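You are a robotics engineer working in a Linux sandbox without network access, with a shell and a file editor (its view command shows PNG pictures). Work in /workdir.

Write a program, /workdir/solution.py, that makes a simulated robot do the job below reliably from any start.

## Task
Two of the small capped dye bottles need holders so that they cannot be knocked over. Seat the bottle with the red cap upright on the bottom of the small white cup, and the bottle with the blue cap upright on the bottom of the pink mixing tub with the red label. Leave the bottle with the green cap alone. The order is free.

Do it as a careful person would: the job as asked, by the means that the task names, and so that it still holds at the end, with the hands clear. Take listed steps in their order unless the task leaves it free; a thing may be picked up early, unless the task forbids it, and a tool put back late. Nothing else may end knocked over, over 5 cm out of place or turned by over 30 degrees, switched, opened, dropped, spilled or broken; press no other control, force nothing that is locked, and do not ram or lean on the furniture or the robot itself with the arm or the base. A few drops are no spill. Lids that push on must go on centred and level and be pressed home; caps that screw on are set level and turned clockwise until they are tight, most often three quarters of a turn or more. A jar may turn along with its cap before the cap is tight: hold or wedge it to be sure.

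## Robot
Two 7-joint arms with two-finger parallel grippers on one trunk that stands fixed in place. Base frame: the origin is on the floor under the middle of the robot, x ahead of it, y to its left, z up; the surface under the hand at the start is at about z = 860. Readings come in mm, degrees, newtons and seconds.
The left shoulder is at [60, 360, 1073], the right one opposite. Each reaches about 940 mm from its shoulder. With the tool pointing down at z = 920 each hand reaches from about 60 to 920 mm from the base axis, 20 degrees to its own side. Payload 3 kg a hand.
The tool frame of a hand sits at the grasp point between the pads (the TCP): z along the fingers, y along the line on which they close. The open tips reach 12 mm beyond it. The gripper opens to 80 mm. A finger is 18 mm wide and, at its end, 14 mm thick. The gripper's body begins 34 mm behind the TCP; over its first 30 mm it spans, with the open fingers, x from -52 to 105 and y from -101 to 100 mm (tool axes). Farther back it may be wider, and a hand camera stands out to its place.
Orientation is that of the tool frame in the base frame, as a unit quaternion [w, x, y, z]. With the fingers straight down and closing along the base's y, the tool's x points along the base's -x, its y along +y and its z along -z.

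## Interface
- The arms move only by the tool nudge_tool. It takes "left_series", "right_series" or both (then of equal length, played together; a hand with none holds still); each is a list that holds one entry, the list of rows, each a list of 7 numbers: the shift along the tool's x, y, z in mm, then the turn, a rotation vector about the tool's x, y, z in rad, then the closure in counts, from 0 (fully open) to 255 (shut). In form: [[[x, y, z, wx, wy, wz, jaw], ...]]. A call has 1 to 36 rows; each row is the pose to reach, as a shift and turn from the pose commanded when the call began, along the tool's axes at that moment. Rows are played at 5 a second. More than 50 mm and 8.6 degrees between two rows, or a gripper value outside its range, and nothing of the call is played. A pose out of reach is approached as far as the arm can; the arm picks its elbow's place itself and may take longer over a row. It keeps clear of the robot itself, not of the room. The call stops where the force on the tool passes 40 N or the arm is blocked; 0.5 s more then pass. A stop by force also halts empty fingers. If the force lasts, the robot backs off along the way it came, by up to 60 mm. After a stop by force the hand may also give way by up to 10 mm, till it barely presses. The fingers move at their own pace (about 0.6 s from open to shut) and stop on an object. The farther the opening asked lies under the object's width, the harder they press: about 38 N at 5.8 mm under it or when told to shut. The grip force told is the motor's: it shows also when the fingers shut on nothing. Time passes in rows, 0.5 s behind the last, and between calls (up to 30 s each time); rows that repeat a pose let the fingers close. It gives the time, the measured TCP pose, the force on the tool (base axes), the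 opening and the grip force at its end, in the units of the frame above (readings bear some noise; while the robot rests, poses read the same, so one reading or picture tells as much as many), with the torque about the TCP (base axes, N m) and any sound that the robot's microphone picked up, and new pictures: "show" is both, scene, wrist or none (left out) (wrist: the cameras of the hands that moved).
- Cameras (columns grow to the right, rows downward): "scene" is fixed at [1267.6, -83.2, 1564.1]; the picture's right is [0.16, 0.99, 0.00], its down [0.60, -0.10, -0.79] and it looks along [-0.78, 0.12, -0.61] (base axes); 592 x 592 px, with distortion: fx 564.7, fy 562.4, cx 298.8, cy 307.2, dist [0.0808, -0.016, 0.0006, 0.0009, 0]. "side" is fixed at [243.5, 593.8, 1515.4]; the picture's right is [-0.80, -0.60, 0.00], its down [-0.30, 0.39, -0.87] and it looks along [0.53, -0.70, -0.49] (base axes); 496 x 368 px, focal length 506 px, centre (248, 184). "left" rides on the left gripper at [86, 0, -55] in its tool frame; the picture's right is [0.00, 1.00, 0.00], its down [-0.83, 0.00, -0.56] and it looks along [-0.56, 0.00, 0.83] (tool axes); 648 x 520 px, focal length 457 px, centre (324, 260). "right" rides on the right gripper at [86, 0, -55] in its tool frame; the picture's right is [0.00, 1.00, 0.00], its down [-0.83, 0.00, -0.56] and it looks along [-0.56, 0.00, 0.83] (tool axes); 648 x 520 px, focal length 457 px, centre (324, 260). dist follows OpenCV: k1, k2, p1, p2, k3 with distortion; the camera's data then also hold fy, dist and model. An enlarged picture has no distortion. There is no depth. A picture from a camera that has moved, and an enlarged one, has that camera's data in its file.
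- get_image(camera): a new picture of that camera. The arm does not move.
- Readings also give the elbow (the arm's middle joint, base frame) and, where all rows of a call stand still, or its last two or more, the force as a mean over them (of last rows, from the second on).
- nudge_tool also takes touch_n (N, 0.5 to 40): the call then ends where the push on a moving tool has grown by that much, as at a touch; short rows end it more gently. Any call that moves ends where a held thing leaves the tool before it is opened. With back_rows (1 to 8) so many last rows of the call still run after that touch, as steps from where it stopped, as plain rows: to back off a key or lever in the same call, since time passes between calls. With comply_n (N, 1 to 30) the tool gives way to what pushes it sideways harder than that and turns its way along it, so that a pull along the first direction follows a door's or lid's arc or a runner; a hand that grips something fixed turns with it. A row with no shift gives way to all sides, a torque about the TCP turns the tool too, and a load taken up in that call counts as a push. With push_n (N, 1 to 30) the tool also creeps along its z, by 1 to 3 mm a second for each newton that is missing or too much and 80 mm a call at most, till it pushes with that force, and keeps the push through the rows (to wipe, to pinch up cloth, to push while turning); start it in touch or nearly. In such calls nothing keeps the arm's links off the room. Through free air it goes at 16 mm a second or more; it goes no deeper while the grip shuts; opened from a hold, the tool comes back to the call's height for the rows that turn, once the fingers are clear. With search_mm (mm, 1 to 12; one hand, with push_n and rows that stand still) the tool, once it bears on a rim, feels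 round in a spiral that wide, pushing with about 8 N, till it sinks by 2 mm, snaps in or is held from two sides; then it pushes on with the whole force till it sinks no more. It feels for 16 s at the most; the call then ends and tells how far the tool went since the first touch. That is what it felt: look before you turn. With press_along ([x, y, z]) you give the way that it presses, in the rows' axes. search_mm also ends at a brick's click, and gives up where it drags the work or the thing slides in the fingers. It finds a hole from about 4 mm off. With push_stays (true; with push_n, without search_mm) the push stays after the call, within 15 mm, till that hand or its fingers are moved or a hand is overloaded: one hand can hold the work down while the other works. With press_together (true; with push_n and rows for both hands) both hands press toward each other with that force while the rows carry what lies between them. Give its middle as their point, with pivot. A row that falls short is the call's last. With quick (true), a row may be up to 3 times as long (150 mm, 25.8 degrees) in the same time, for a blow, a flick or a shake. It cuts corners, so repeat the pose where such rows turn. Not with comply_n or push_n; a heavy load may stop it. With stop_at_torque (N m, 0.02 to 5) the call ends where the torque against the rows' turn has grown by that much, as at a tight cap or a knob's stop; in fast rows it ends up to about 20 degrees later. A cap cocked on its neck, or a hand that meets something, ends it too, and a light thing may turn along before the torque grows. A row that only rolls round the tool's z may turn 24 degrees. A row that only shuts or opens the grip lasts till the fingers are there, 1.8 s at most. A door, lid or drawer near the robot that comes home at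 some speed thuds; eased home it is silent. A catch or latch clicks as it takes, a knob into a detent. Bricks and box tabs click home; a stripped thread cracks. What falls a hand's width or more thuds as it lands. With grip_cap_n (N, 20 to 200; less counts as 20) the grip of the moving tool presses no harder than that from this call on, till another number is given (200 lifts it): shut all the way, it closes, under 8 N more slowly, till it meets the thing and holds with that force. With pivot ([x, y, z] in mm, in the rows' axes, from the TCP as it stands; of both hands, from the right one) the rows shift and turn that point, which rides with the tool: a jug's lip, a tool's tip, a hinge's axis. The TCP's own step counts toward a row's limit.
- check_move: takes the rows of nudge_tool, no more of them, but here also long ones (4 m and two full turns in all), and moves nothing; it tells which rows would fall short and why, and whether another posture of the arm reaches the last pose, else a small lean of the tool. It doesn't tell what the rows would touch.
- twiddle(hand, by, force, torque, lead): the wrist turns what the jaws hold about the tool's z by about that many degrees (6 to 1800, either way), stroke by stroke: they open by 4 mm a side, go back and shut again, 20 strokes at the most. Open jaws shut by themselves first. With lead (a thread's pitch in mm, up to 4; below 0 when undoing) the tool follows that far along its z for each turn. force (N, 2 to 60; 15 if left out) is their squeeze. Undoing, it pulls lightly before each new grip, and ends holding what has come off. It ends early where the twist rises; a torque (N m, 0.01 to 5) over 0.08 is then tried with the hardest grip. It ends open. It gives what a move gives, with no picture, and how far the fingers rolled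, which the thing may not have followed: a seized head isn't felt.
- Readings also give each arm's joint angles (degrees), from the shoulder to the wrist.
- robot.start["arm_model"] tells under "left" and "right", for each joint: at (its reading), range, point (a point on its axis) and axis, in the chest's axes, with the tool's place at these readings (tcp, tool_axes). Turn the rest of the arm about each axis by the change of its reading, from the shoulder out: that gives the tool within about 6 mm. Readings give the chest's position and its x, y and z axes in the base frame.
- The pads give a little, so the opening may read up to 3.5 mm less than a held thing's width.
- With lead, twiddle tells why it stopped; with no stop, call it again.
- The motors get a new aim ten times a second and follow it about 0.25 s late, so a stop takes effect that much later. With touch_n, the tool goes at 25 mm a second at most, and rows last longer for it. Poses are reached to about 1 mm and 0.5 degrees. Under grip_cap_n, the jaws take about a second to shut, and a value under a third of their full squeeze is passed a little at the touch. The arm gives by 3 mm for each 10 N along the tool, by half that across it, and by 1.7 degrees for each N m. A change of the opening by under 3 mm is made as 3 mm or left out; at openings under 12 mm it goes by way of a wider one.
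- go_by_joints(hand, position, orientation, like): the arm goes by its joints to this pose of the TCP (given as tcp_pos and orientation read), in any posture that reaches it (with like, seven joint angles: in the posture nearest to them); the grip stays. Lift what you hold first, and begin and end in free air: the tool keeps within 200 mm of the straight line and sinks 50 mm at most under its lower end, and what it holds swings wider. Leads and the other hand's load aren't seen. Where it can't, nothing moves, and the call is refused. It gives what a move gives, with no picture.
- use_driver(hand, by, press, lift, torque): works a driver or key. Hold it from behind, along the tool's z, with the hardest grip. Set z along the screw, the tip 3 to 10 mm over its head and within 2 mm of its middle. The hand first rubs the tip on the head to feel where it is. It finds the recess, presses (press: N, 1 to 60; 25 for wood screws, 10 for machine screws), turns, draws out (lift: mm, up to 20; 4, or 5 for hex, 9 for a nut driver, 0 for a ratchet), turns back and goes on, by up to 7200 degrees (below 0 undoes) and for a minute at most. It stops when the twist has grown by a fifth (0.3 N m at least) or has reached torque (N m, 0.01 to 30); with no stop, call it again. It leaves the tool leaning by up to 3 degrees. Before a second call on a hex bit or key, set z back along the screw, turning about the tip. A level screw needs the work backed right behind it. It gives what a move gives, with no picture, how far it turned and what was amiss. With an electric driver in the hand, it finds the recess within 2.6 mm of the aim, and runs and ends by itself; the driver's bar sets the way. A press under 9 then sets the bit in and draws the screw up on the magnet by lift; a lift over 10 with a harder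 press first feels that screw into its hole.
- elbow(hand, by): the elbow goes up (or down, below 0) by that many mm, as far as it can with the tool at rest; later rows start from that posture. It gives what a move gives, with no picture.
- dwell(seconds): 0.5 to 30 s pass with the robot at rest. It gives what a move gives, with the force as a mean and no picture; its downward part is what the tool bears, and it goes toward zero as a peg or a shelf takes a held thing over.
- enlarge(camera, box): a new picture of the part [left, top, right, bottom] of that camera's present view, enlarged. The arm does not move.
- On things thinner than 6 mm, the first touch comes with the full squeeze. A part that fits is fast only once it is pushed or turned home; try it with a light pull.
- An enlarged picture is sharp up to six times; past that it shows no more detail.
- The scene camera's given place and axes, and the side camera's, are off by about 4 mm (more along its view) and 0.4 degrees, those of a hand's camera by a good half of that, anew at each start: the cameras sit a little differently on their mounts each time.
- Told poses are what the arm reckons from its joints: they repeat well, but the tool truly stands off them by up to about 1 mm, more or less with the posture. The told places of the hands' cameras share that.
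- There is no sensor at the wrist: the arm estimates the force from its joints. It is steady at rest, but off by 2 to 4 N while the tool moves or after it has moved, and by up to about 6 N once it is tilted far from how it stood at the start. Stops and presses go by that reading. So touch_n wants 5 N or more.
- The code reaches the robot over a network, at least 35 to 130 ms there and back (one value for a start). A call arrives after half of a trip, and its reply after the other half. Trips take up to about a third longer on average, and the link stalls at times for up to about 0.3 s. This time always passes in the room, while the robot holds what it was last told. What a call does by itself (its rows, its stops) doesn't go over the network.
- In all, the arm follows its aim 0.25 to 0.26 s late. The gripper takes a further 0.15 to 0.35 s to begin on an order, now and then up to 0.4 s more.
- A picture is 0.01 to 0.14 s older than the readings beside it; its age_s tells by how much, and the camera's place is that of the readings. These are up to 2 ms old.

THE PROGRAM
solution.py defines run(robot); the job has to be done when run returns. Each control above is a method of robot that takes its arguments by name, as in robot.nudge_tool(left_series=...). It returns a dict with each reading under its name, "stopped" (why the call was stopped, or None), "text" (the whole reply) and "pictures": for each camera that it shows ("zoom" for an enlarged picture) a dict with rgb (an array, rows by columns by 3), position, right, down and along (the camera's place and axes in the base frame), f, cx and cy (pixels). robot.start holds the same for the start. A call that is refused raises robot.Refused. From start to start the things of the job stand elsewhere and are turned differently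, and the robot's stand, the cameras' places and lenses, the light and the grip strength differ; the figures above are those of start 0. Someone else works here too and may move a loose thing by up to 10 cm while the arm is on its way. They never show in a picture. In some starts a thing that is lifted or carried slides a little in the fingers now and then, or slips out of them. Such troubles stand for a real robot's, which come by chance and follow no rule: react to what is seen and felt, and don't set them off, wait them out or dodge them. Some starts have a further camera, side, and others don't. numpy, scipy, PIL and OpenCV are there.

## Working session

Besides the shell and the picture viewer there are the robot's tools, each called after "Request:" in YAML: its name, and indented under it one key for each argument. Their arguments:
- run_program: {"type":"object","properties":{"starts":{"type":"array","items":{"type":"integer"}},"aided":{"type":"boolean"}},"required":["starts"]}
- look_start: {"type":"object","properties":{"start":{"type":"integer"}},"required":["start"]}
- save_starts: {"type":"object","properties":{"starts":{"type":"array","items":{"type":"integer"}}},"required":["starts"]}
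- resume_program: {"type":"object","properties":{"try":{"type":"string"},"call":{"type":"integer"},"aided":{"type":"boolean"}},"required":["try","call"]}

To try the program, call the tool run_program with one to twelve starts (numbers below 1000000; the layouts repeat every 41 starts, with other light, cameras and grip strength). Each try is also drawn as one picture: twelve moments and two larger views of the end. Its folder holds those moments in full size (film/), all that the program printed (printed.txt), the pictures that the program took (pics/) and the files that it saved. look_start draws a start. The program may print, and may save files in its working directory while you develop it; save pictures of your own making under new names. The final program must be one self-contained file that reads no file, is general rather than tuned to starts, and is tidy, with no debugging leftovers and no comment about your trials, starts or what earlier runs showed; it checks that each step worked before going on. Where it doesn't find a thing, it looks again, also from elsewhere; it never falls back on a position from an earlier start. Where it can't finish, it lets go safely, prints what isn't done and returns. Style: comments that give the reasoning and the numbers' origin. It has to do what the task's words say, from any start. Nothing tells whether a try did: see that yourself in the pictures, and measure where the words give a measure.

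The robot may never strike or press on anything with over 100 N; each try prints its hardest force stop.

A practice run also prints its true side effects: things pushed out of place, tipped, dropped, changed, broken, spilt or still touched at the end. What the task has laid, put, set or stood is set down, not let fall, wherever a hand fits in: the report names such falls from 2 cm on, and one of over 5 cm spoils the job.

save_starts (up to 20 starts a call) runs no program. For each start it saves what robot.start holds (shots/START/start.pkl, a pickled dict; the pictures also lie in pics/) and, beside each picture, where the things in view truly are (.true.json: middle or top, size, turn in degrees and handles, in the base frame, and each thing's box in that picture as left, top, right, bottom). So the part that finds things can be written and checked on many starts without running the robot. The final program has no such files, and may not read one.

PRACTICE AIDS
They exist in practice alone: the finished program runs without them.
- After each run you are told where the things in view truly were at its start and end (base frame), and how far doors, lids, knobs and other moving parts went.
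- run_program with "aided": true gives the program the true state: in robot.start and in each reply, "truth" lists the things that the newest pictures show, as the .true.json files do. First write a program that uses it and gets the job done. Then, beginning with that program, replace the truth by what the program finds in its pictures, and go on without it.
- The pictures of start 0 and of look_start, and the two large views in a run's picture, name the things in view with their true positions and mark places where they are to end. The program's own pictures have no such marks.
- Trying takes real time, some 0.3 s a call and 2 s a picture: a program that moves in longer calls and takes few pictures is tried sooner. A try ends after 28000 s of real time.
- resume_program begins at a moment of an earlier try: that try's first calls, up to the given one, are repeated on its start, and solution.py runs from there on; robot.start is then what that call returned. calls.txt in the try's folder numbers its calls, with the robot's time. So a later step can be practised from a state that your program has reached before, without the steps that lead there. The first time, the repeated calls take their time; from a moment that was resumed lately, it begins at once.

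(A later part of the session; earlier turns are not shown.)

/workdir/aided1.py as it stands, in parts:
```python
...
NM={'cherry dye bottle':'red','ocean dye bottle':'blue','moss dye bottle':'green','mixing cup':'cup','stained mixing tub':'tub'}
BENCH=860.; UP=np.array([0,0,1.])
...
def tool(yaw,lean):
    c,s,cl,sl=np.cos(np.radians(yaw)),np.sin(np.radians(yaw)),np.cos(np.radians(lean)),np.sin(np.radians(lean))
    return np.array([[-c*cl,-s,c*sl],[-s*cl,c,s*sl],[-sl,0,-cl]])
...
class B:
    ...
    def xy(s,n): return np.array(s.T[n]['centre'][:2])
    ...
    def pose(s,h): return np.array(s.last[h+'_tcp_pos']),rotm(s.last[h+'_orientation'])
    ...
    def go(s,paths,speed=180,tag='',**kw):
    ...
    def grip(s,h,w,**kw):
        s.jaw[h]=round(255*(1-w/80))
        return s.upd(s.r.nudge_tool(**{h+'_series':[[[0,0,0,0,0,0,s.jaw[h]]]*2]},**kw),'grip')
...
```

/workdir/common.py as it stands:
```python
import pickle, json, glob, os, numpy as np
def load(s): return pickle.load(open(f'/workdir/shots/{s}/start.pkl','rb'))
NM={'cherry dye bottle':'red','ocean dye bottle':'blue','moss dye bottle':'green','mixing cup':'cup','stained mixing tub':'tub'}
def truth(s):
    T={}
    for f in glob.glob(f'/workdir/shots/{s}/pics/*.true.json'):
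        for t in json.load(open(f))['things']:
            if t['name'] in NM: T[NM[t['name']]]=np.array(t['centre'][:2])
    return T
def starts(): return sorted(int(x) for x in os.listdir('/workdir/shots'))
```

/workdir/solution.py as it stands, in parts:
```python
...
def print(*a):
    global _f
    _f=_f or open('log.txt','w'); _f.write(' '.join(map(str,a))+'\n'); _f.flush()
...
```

```bash
cd /workdir; cat > slips.py <<'E'
import glob,re,sys
for d in sorted(glob.glob(f'runs/{sys.argv[1]}_*'),key=lambda d:int(d.split('start')[1])):
    out=d.split('_')[1]+': '
    for l in open(d+'/log.txt'):
        if l.startswith('PLAN'): out+='\n   '+re.sub(r'np.float64\((-?\d+)\.\d*\)',r'\1',l.strip())+' '
        m=re.search(r'rel \[(.*?)\] tilt (\d+)',l)
        if m: out+=f"{l.split()[0]}:{m.group(1).split()[2]}/{m.group(2)} "
        if any(k in l for k in('MOVED','LOST','LYING','SHORT','LONG','left the')) or l.startswith('{'): out+='\n      '+l.strip()[:200]+'\n      '
    print(out)
E
python3 slips.py 006
```

```text
start4: 
   PLAN red ('left', 4, 77, -29, -8) lift:34.3/0 carry:34.1/1 lower:34.6/0 touch:33.8/0 
   PLAN blue ('right', 0, 79, 15, 15) lift:37.8/1 carry:37.5/1 lower:37.4/1 touch:37./1 
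start6: 
   PLAN red ('left', 16, 77, -35, -23) lift:34.4/1 carry:34.4/0 lower:34.2/1 touch:34.1/0 
   PLAN blue ('right', 0, 79, 11, -11) lift:37.3/1 carry:37.3/2 lower:37.2/1 touch:37./1 
start7: 
   PLAN red ('left', 0, 77, -3, 6) lift:92.9/0 
      lift left t 14.5 z 995.9 err [ -0.4   0.1 -71.1] Fz 0.3 w 0.0 rel [-4.2  4.2 92.9] tilt 0 yaw -154 stopped in row 6 (left hand): the held thing left the tool; the comman
      
      LOST
      
      {'name': 'cherry dye bottle', 'centre': [788.0, 164.0, 902.0], 'size': [35.0, 35.0, 85.0], 'yaw': -157.0, 'tilt': 0, 'foot_top_z': [860.0, 945.0]}
      
   PLAN red ('left', 0, 77, -15, 6) lift:34.9/1 carry:35.3/1 lower:35.4/1 touch:35.1/1 
   PLAN blue ('left', 0, 79, -20, -34) lift:161./94 
      lift left t 53.5 z 1035.0 err [ -0.2   0.2 -34.5] Fz -2.5 w 0.0 rel [-35.4  56.2 161. ] tilt 94 yaw 133 stopped in row 8 (left hand): the held thing left the tool; the comman
      
      LOST
      
      MOVED blue [797.0, 138.0, 874.0] -> [798.0, 134.0, 873.0] tilt 93 at  56.2
      
      {'name': 'ocean dye bottle', 'centre': [798.0, 134.0, 873.0], 'size': [35.0, 35.0, 85.0], 'yaw': 112.0, 'tilt': 93, 'foot_top_z': [846.0, 900.0]}
      
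      LYING {'name': 'ocean dye bottle', 'centre': [798.0, 134.0, 873.0], 'size': [35.0, 35.0, 85.0], 'yaw': 112.0, 'tilt': 93, 'foot_top_z': [846.0, 900.0]}
      
start8: 
   PLAN red ('right', 6, 77, 21, 23) lift:33.9/1 carry:34.2/1 lower:33.8/1 touch:33.8/1 
   PLAN blue ('right', 0, 79, -44, -1) lift:37./1 carry:37.4/0 lower:36.9/1 touch:36.7/1 
start10: 
   PLAN red ('left', 0, 77, -15, -4) lift:35.2/0 carry:35.5/0 lower:35.4/0 touch:34.7/0 
   PLAN blue ('right', 22, 87, 22, 11) lift:45.3/1 carry:45.2/0 lower:45.1/0 touch:45./0 
start11: 
   PLAN red ('left', 0, 77, -19, -28) lift:114.7/0 
      lift left t 14.6 z 1017.7 err [ -0.5   0.5 -49.3] Fz -2.0 w 0.0 rel [ -0.5   9.2 114.7] tilt 0 yaw -101 stopped in row 7 (left hand): the held thing left the tool; the comman
      
      LOST
      
      {'name': 'cherry dye bottle', 'centre': [657.0, 163.0, 902.0], 'size': [35.0, 35.0, 85.0], 'yaw': -120.0, 'tilt': 0, 'foot_top_z': [860.0, 945.0]}
      
   PLAN red ('left', 0, 77, -18, -28) lift:192.9/95 
      lift left t 29.0 z 1066.9 err [-0.6 -0.2 -0.1] Fz -2.7 w 0.0 rel [-70.1  19.1 192.9] tilt 95 yaw -57 stopped in row 11 (left hand): the held thing left the tool; the comma  ['heard: thud']
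      
      LOST
      
      {'name': 'cherry dye bottle', 'centre': [728.0, 158.0, 874.0], 'size': [35.0, 35.0, 85.0], 'yaw': -73.0, 'tilt': 94, 'foot_top_z': [846.0, 901.0]}
      
      LYING {'name': 'cherry dye bottle', 'centre': [728.0, 158.0, 874.0], 'size': [35.0, 35.0, 85.0], 'yaw': -73.0, 'tilt': 94, 'foot_top_z': [846.0, 901.0]}
      
   PLAN blue ('right', 0, 79, 44, 2) lift:150.3/93 
      lift right t 46.5 z 1024.3 err [ -0.3   0.1 -45.2] Fz -1.2 w 0.0 rel [ 66.  -22.5 150.3] tilt 93 yaw 133 stopped in row 7 (right hand): the held thing left the tool; the comma
      
      LOST
      
      {'name': 'ocean dye bottle', 'centre': [731.0, -245.0, 874.0], 'size': [35.0, 35.0, 85.0], 'yaw': 176.0, 'tilt': 94, 'foot_top_z': [846.0, 901.0]}
      
      LYING {'name': 'ocean dye bottle', 'centre': [731.0, -245.0, 874.0], 'size': [35.0, 35.0, 85.0], 'yaw': 176.0, 'tilt': 94, 'foot_top_z': [846.0, 901.0]}
      
start12: 
   PLAN red ('left', 0, 77, -8, -18) lift:34.2/1 carry:34.2/1 lower:34.7/1 touch:34.4/1 
   PLAN blue ('right', 0, 79, 39, -10) lift:36.3/0 carry:36.3/0 lower:36.9/1 touch:36./1 
start13: 
   PLAN red ('left', 0, 77, -36, 1) lift:33.7/1 carry:34.3/1 lower:34.9/1 touch:34./1 
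   PLAN blue ('right', 0, 79, 26, 7) lift:37.9/0 carry:38./1 lower:38.4/1 touch:37.9/2 
start14: 
   PLAN red ('left', 10, 77, -21, -59) lift:34.8/1 carry:34.4/1 lower:34.7/1 touch:33.9/1 
   PLAN blue ('right', 8, 82, 25, 26) lift:38.8/1 carry:38.6/1 lower:38.9/1 touch:38.5/0 
start15: 
   PLAN red ('left', 0, 77, -3, 12) lift:34.9/0 carry:35.2/0 lower:35./0 touch:35.5/0 
   PLAN blue ('left', 2, 80, -16, -42) lift:36.9/1 carry:37.7/1 lower:37.7/2 touch:37.4/1 
start16: 
   PLAN red ('left', 4, 77, -5, 4) lift:35.1/1 carry:35./1 lower:35.3/1 touch:34.4/0 
   PLAN blue ('left', 8, 82, -12, -28) lift:39.1/1 carry:39.8/1 lower:39.4/0 touch:39./0 
start17: 
   PLAN red ('left', 12, 77, -18, -1) lift:169.9/95 
      lift left t 14.7 z 1043.9 err [  4.7  -1.2 -23.1] Fz 1.3 w 0.0 rel [-10.7 -63.2 169.9] tilt 95 yaw 164 stopped in row 9 (left hand): the held thing left the tool; the comman
      
      LOST
      
      MOVED red [829.0, 31.0, 874.0] -> [837.0, 24.0, 874.0] tilt 96 at  17.3
      
      {'name': 'cherry dye bottle', 'centre': [837.0, 24.0, 874.0], 'size': [35.0, 35.0, 85.0], 'yaw': 144.0, 'tilt': 96, 'foot_top_z': [849.0, 899.0]}
      
      LYING {'name': 'cherry dye bottle', 'centre': [837.0, 24.0, 874.0], 'size': [35.0, 35.0, 85.0], 'yaw': 144.0, 'tilt': 96, 'foot_top_z': [849.0, 899.0]}
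      
   PLAN blue ('left', 0, 79, -19, -35) lift:38.1/1 carry:38.8/0 lower:37.9/0 touch:37.8/1 
```

```bash
cd /workdir; (sed '/^def run/,$d' aided1.py; cat <<'E'
def run(robot):
    b=B(robot)
    b.go({h:[(np.array([420,500*s,1250.]),tool(0,0))] for h,s in(('left',1),('right',-1))},tag='survey')
    for bottle,h,yaw,gh in(('red','left',-19,77),('blue','right',44,70)):
        src=b.xy(bottle); R=tool(yaw,0); p=np.r_[src,BENCH+gh]; b.yaw=yaw
        b.jaw[h]=round(255*(1-44/80))
        b.go({h:[(p+100*UP,R)]},tag='hover')
        b.go({h:[(p,R)]},60,tag='down')
        rep=b.grip(h,0); print(rep[h+'_width'],rep[h+'_gripper_force'])
        for k in range(1,15):
            pp,_=b.pose(h)
            rep=robot.nudge_tool(**{h+'_series':[[[0,0,-10,0,0,0,255]]]}); b.last=rep
            t=[t for t in rep['truth'] if NM.get(t['name'])==bottle][0]
            print(rep['time_s'],rep[h+'_tcp_pos'][2],np.round(np.subtract(t['centre'],rep[h+'_tcp_pos']),1),t['tilt'],rep[h+'_width'],rep[h+'_gripper_force'],rep['stopped'])
            if rep[h+'_width']<10: break
        else:
            b.go({h:[(p,R)]},60,tag='back'); b.grip(h,44)
        b.go({h:[(p+150*UP,R),(np.array([420,500 if h=='left' else -500,1250.]),tool(0,0))]})
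E
) > solution.py; grep -h "^down\|^lift" runs/006_start11/log.txt | cut -c1-100
```

```text
down left t 10.9 z 937.1 err [ 0.1 -0.2  0.1] Fz 2.2 w 44.1    
lift left t 14.6 z 1017.7 err [ -0.5   0.5 -49.3] Fz -2.0 w 0.0 rel [ -0.5   9.2 114.7] tilt 0 yaw -
down left t 24.6 z 936.6 err [ 0.  -0.4 -0.4] Fz 1.2 w 44.1    
lift left t 29.0 z 1066.9 err [-0.6 -0.2 -0.1] Fz -2.7 w 0.0 rel [-70.1  19.1 192.9] tilt 95 yaw -57
down right t 43.3 z 938.4 err [-0.1  0.3 -1.1] Fz 0.3 w 44.1    
lift right t 46.5 z 1024.3 err [ -0.3   0.1 -45.2] Fz -1.2 w 0.0 rel [ 66.  -22.5 150.3] tilt 93 yaw
```

Request:
run_program:
  starts: [11]
  aided: true

```text
start 11: the program ran to its end; ended at 47 s after 29 calls; force stops 0; side effects: none; picture: runs/007_start11/film.png
truly, at the start (base frame, mm): cherry dye bottle middle [654.0, 154.0, 902.0], turned -124.0 degrees; mixing cup middle [654.0, 36.0, 900.0], turned 77.0 degrees; ocean dye bottle middle [762.0, -183.0, 902.0], turned 123.0 degrees; stained mixing tub middle [773.0, -327.0, 918.0], turned -81.0 degrees; moss dye bottle middle [700.0, -482.0, 902.0], turned -90.0 degrees
truly, at the end (base frame, mm): cherry dye bottle middle [655.0, 154.0, 902.0], turned -116.0 degrees; mixing cup middle [654.0, 36.0, 900.0], turned 77.0 degrees; ocean dye bottle middle [765.0, -187.0, 902.0], turned 122.0 degrees; stained mixing tub middle [773.0, -327.0, 918.0], turned -81.0 degrees
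truly, parts that move: frets drawer slides from 0 (shut) to 320 (open) mm: 0 at the start, 0 to 0 on the way, 0 at the end; nuts drawer slides from 0 (shut) to 320 (open) mm: 0 at the start, 0 to 0 on the way, 0 at the end; bridges drawer slides from 0 (shut) to 320 (open) mm: 0 at the start, 0 to 0 on the way, 0 at the end; knobs drawer slides from 0 (shut) to 320 (open) mm: 0 at the start, 0 to 0 on the way, 0 at the end; tuners drawer slides from 0 (shut) to 320 (open) mm: 0 at the start, 0 to 0 on the way, 0 at the end; plates drawer slides from 0 (shut) to 320 (open) mm: 0 at the start, 0 to 0 on the way, 0 at the end
survey left t 3.2 z 1250.0 err [-0.6 -0.1  0. ] Fz -0.8 w 80.0    
survey right t 3.2 z 1250.2 err [0.4 0.  0.2] Fz -0.7 w 80.0    
hover left t 7.0 z 1036.1 err [ 0.3  0.6 -0.9] Fz -0.3 w 44.1    
down left t 9.7 z 937.8 err [0.8 0.5 0.8] Fz 0.0 w 44.1    
24.5 45.1
11.8 947.0 [  0.4   3.1 -44. ] 2 25.6 0.2 None
12.6 956.5 [ -0.5   2.1 -43.5] 4 21.7 44.9 None
13.3 967.5 [  0.8   0.6 -64.5] 1 22.6 0.0 None
13.8 969.9 [  0.4   0.  -67.9] 0 0.0 30.6 stopped in row 1 (left hand): the held thing left the tool; the commanded pose is now the measured one
 left t 18.0 z 1249.9 err [ 0.2  0.  -0.1] Fz -1.2 w 0.0    
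hover right t 21.9 z 1029.7 err [-0.2  0.  -0.3] Fz -0.2 w 44.1    
down right t 24.7 z 930.3 err [0.7 0.  0.3] Fz 2.2 w 44.1    
27.4 45.3
27.3 940.2 [  0.6  -1.  -27.2] 2 27.4 44.6 None
28.1 950.2 [  0.5  -0.8 -27.2] 2 27.4 45.1 None
29.0 960.4 [  0.1  -0.8 -27.4] 2 27.4 45.2 None
29.8 970.4 [  0.1  -1.6 -27.4] 2 27.4 44.9 None
30.5 979.9 [  0.   -1.7 -27.9] 2 27.4 45.4 None
31.3 990.2 [  0.3  -1.2 -27.2] 2 27.4 45.2 None
32.2 1000.6 [  1.6  -2.1 -28.6] 2 26.8 45.2 None
33.0 1009.9 [  1.4  -1.9 -28.9] 2 26.8 44.2 None
33.7 1020.8 [  1.6  -1.6 -28.8] 2 26.8 45.1 None
34.5 1029.8 [  0.8  -1.7 -28.8] 2 26.8 45.0 None
35.2 1040.0 [  1.8  -1.8 -28. ] 2 26.8 45.0 None
36.0 1050.1 [  0.8  -1.8 -28.1] 2 26.8 45.3 None
36.8 1059.8 [  1.5  -1.7 -28.8] 2 26.8 45.3 None
37.5 1069.9 [  0.8  -1.5 -28.9] 2 26.8 44.7 None
back right t 40.9 z 931.7 err [-0.2 -0.6  1.7] Fz 2.9 w 26.8    
   MOVED blue [763.0, -186.0, 903.0] -> [765.0, -187.0, 902.0] tilt 0 at grip 42.2
 right t 46.8 z 1248.7 err [-0.2 -1.6 -1.3] Fz 0.8 w 43.7
```

```bash
cd /workdir; cat >> common.py <<'E'
def records(pat):
    for f in sorted(glob.glob(f'/workdir/runs/{pat}/r[0-9][0-9][0-9].pkl')):
        r=pickle.load(open(f,'rb')); r['file']=f; yield r
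def proj(c,P):
    d=np.array(P,float)-c['position']; z=d@c['along']
    x=(d@c['right'])/z; y=(d@c['down'])/z
    if 'dist' in c:
        k1,k2,p1,p2,k3=c['dist']; r2=x*x+y*y; g=1+r2*(k1+r2*(k2+r2*k3))
        x,y=x*g+2*p1*x*y+p2*(r2+2*x*x),y*g+p1*(r2+2*y*y)+2*p2*x*y
    return np.stack([c['cx']+c['f']*x,c['cy']+c.get('fy',c['f'])*y],-1)
E
cat > geo.py <<'E'
from common import *
import cv2
from scipy.optimize import minimize
PROF={'b':[(0,16),(3,17.5),(13,17.5),(43,17.5),(48,17.5),(52,17.5),(58,14.5),(63,10),(67,11.5),(85,11.5)],'cup':[(0,27),(80,37.5)],'tub':[(0,37),(115,49.5)]}
ims=[]
for r in records('005_start[15]'):
    if r['tag'] not in('hover','carry'): continue
    for cn in('left','right'):
        c=r['pictures'].get(cn)
        if c is None or c['position'][2]>1200: continue
        for n,t in r['all'].items():
            if t['foot_top_z'][0]!=860: continue
            u=proj(c,t['centre'])
            if not(200<u[0]<450 and 60<u[1]<420): continue
            S=3 if n in('red','blue') else 1.8
            A=np.array([[S,0,300-u[0]*S],[0,S,300-u[1]*S]])
            im=cv2.warpAffine(c['rgb'],A,(600,600),flags=cv2.INTER_CUBIC)
            a=np.linspace(0,2*np.pi,40)
            for h,rr in PROF.get(n,PROF['b']):
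                P=np.c_[t['centre'][0]+rr*np.cos(a),t['centre'][1]+rr*np.sin(a),860+h+0*a]
                for q in (proj(c,P)-.5)@A[:,:2].T+A[:,2]: cv2.circle(im,tuple(np.round(q).astype(int)),1,(0,255,0),-1)
            ims.append(im)
print(len(ims))
ims=ims[:8]
cv2.imwrite('view/g.png',cv2.resize(np.vstack([np.hstack(ims[:4]),np.hstack(ims[4:8])])[...,::-1],None,fx=.8,fy=.8,interpolation=cv2.INTER_AREA))
E
python3 geo.py
```

```text
7Traceback (most recent call last):
  File "/workdir/geo.py", line 25, in <module>
    cv2.imwrite('view/g.png',cv2.resize(np.vstack([np.hstack(ims[:4]),np.hstack(ims[4:8])])[...,::-1],None,fx=.8,fy=.8,interpolation=cv2.INTER_AREA))
                                        ~~~~~~~~~^^^^^^^^^^^^^^^^^^^^^^^^^^^^^^^^^^^^^^^^^^
    return _nx.concatenate(arrs, 0, dtype=dtype, casting=casting)
           ~~~~~~~~~~~~~~~^^^^^^^^^^^^^^^^^^^^^^^^^^^^^^^^^^^^^^^
ValueError: all the input array dimensions except for the concatenation axis must match exactly, but along dimension 1, the array at index 0 has size 2400 and the array at index 1 has size 1800
```

View /workdir/view/g.png

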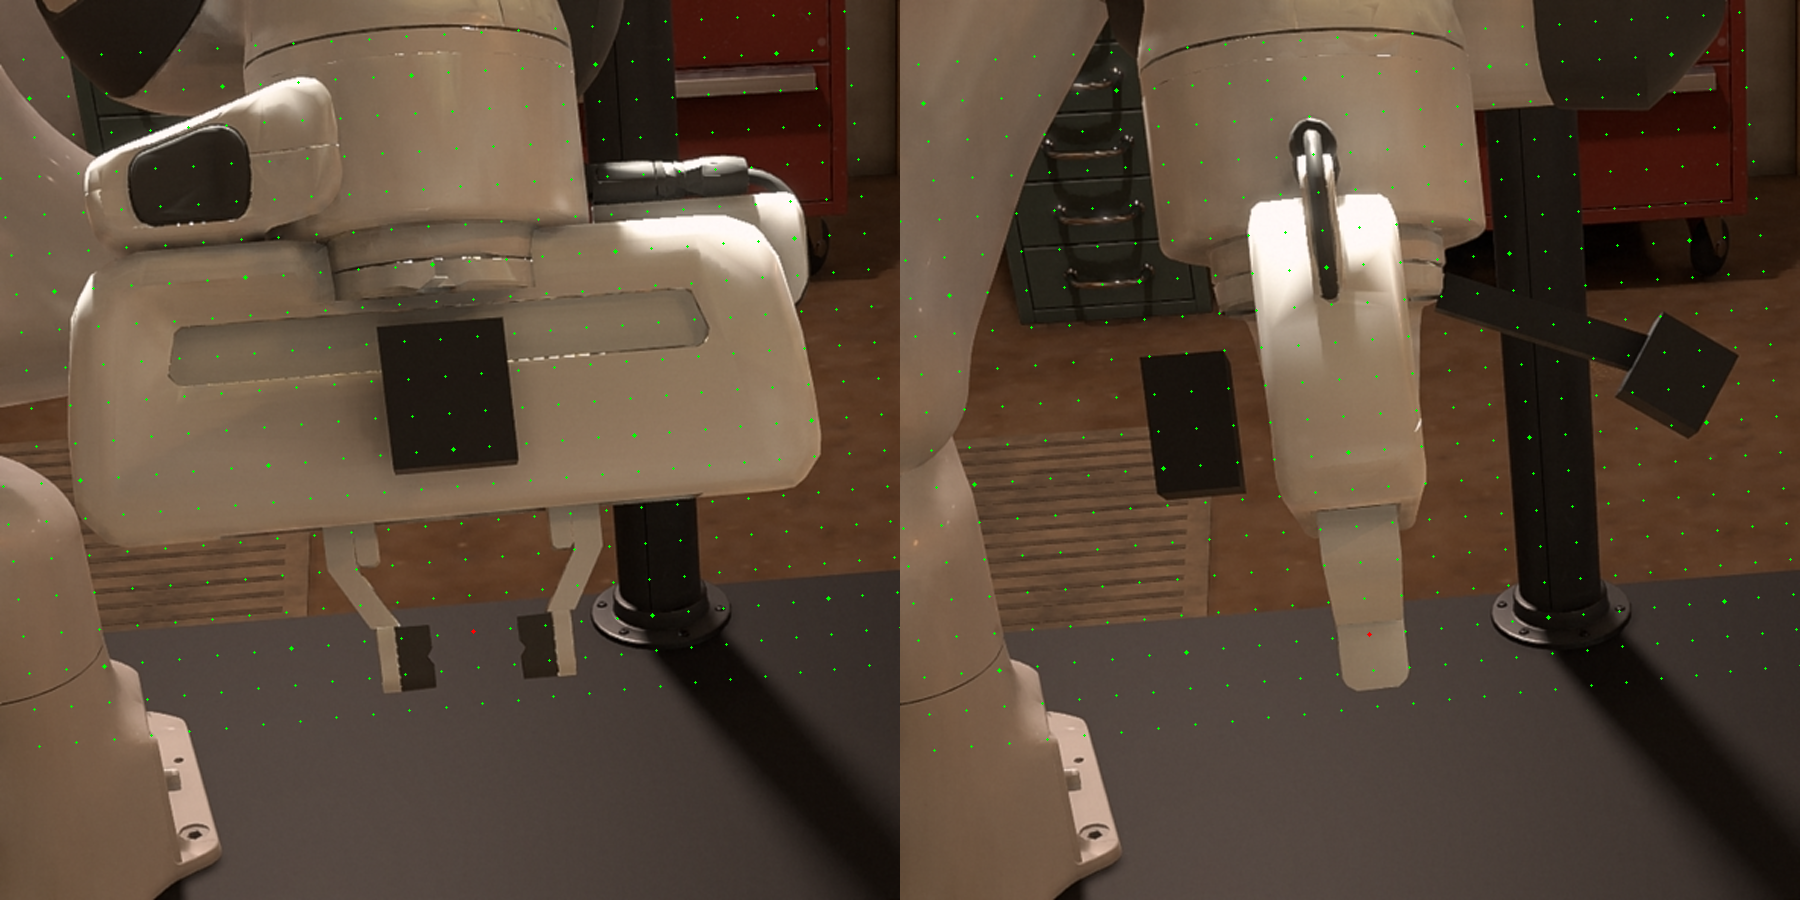

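```bash
cd /workdir; sed -i 's/^ims=ims\[:8\]/ims=(ims+[ims[0]*0]*8)[:8]/' geo.py; python3 geo.py
```

```text
7
```

View /workdir/view/g.png

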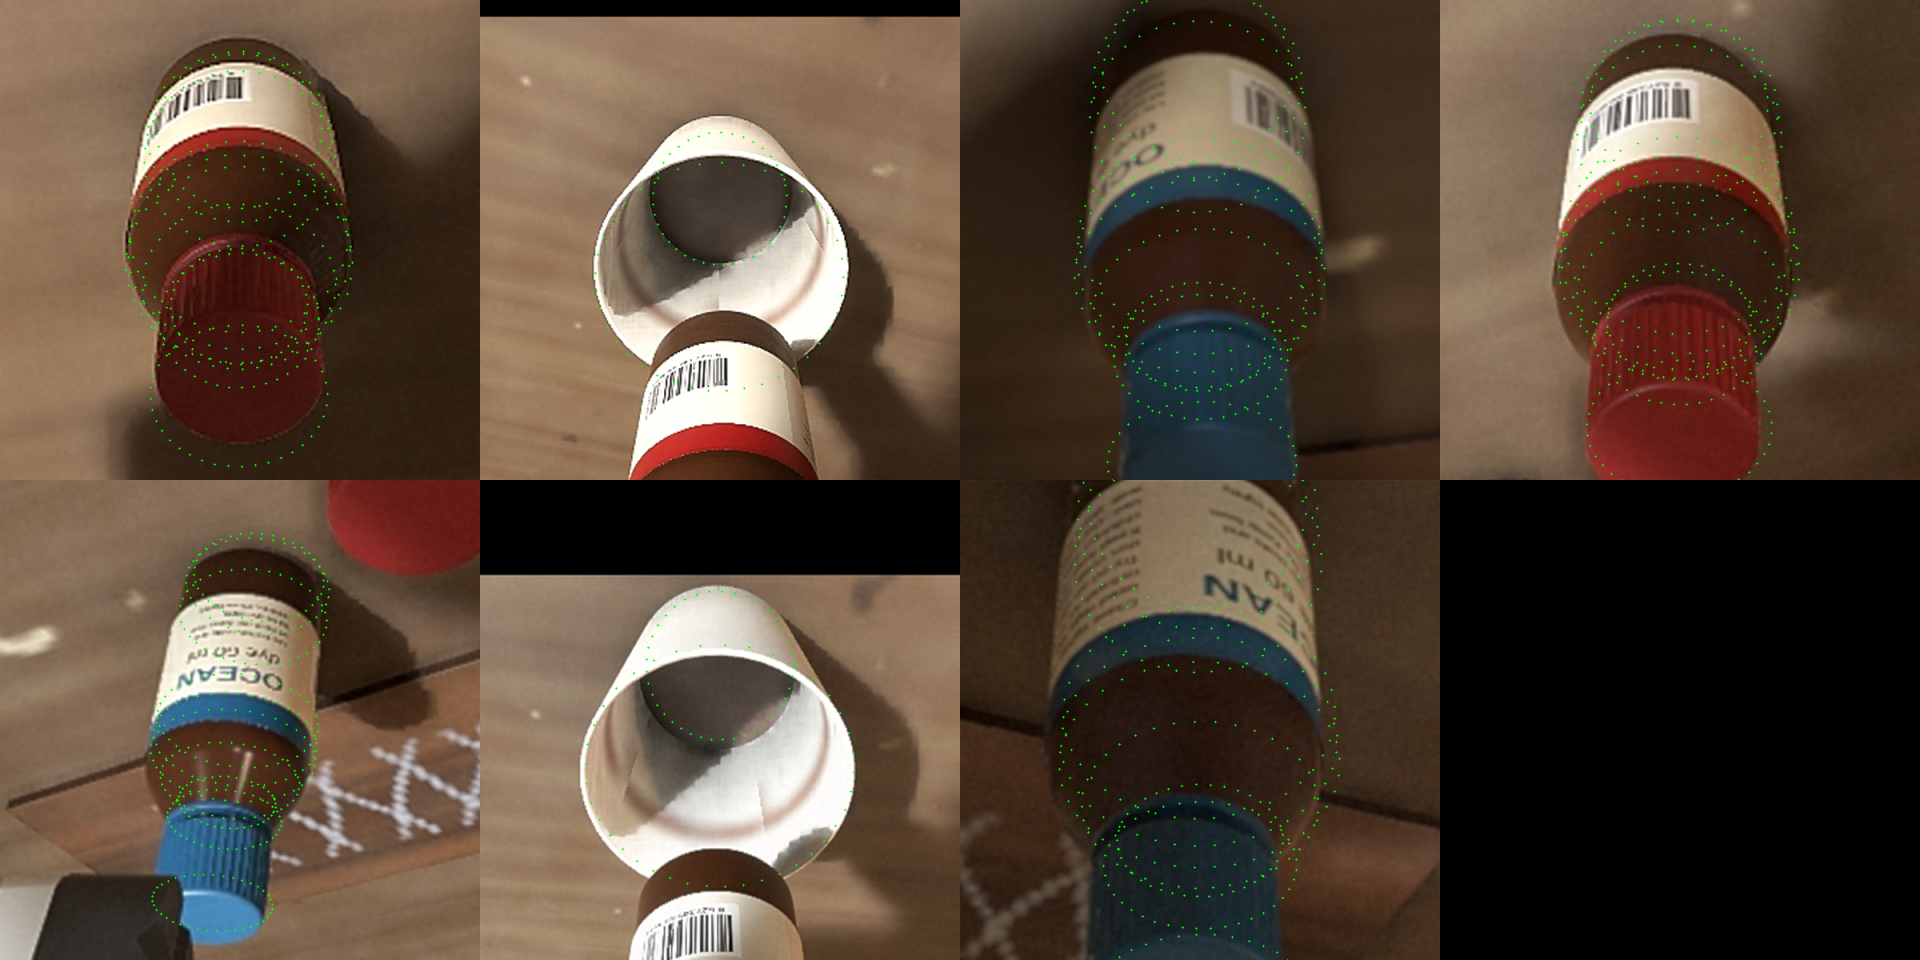

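```bash
cd /workdir; cat > colstat.py <<'E'
from common import *
import cv2
S={}
def add(k,c,P):
    u=np.round(proj(c,P)-.5).astype(int)
    H,W=c['rgb'].shape[:2]
    if (u<2).any() or (u[:,0]>W-3).any() or (u[:,1]>380).any(): return
    px=c['rgb'][u[:,1],u[:,0]].astype(float)
    S.setdefault(k,[]).append(np.median(px,0))
def views():
    for s in starts():
        d=load(s); T=truth(s)
        for cn in('left','right'): yield d['pictures'][cn],T
    for r in records('00[56]_*'):
        if r['tag'] in('survey','hover','carry'):
            T={n:np.array(t['centre'][:2]) for n,t in r['all'].items() if t['foot_top_z'][0]==860}
            for cn in('left','right'):
                if cn in r['pictures']: yield r['pictures'][cn],T
rng=np.random.default_rng(0)
for c,T in views():
    for n,xy in T.items():
        e1=c['position'][:2]-xy; e1/=np.linalg.norm(e1); e2=np.array([-e1[1],e1[0]])
        def ring(h,r,a0=-.6,a1=.6):
            a=np.linspace(a0,a1,9); return np.c_[xy+r*(np.outer(np.cos(a),e1)+np.outer(np.sin(a),e2)),860+h+0*a]
        if n in('red','blue','green'):
            add(n+'top',c,ring(85,3,0,6)); add(n+'side',c,ring(76,11.5)); add('glass',c,ring(55,16)); add('label',c,ring(27,17.5)); add('bench',c,ring(0,45,-1.2,1.2))
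        elif n=='cup': add('cupin',c,ring(68,35,2.6,3.7)); add('cupout',c,ring(55,34))
        else: add('tubin',c,ring(95,46,2.6,3.7)); add('tubout',c,ring(106,48)); add('tublabel',c,ring(60,44))
im=np.full((900,1200,3),255,np.uint8)
col={'redtop':(255,0,0),'redside':(150,0,0),'bluetop':(0,120,255),'blueside':(0,0,160),'greentop':(0,220,0),'greenside':(0,110,0),'glass':(90,50,0),'label':(220,200,0),'bench':(255,140,0),'cupin':(0,0,0),'cupout':(150,150,150),'tubin':(255,0,255),'tubout':(160,100,255),'tublabel':(0,200,200)}
f=lambda u,v:(int(450+u*380),int(520-v*380))
for g in np.arange(-1,2.01,.25):
    cv2.line(im,f(g,-2),f(g,2),(220,)*3 if g else (0,)*3); cv2.line(im,f(-2,g),f(2,g),(220,)*3 if g else (0,)*3); cv2.putText(im,f'{g:.2f}',f(g,-.95),0,.4,(0,0,0)); cv2.putText(im,f'{g:.2f}',f(-1.15,g),0,.4,(0,0,0))
for i,(k,v) in enumerate(S.items()):
    v=np.array(v); L=np.log(v+8)
    for u,w in zip(L[:,0]-L[:,1],L[:,2]-L[:,1]): cv2.circle(im,f(u,w),2,col[k],-1)
    cv2.putText(im,k,(1080,20+i*20),0,.6,col[k],2)
    print(k,len(v),'G pct',np.percentile(v.max(1),[2,25,50,75,98]))
cv2.imwrite('view/g.png',im[...,::-1])
E
python3 colstat.py
```

```text
label 228 G pct [ 88.62 146.75 178.5  213.75 255.  ]
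cupin 65 G pct [ 71.28 159.   247.   255.   255.  ]
cupout 78 G pct [113.62 210.   230.   251.   255.  ]
bluetop 77 G pct [ 53.    89.   167.   194.   242.92]
blueside 84 G pct [ 43.32  68.5  101.   134.   174.74]
glass 211 G pct [ 30.   48.   69.   83.5 126.8]
bench 208 G pct [ 57.42  87.75 133.   149.25 203.  ]
redtop 77 G pct [ 75.04 165.   202.   223.   255.  ]
redside 80 G pct [ 77.16 114.75 140.5  165.25 212.2 ]
tubin 57 G pct [ 67. 106. 169. 243. 255.]
tubout 60 G pct [ 80.8 112.5 156.5 196.5 255. ]
tublabel 70 G pct [ 85.76 128.25 157.   197.75 255.  ]
greentop 32 G pct [ 45.86  53.75  71.5   81.25 106.14]
greenside 32 G pct [29.   45.   56.5  64.25 83.04]
```

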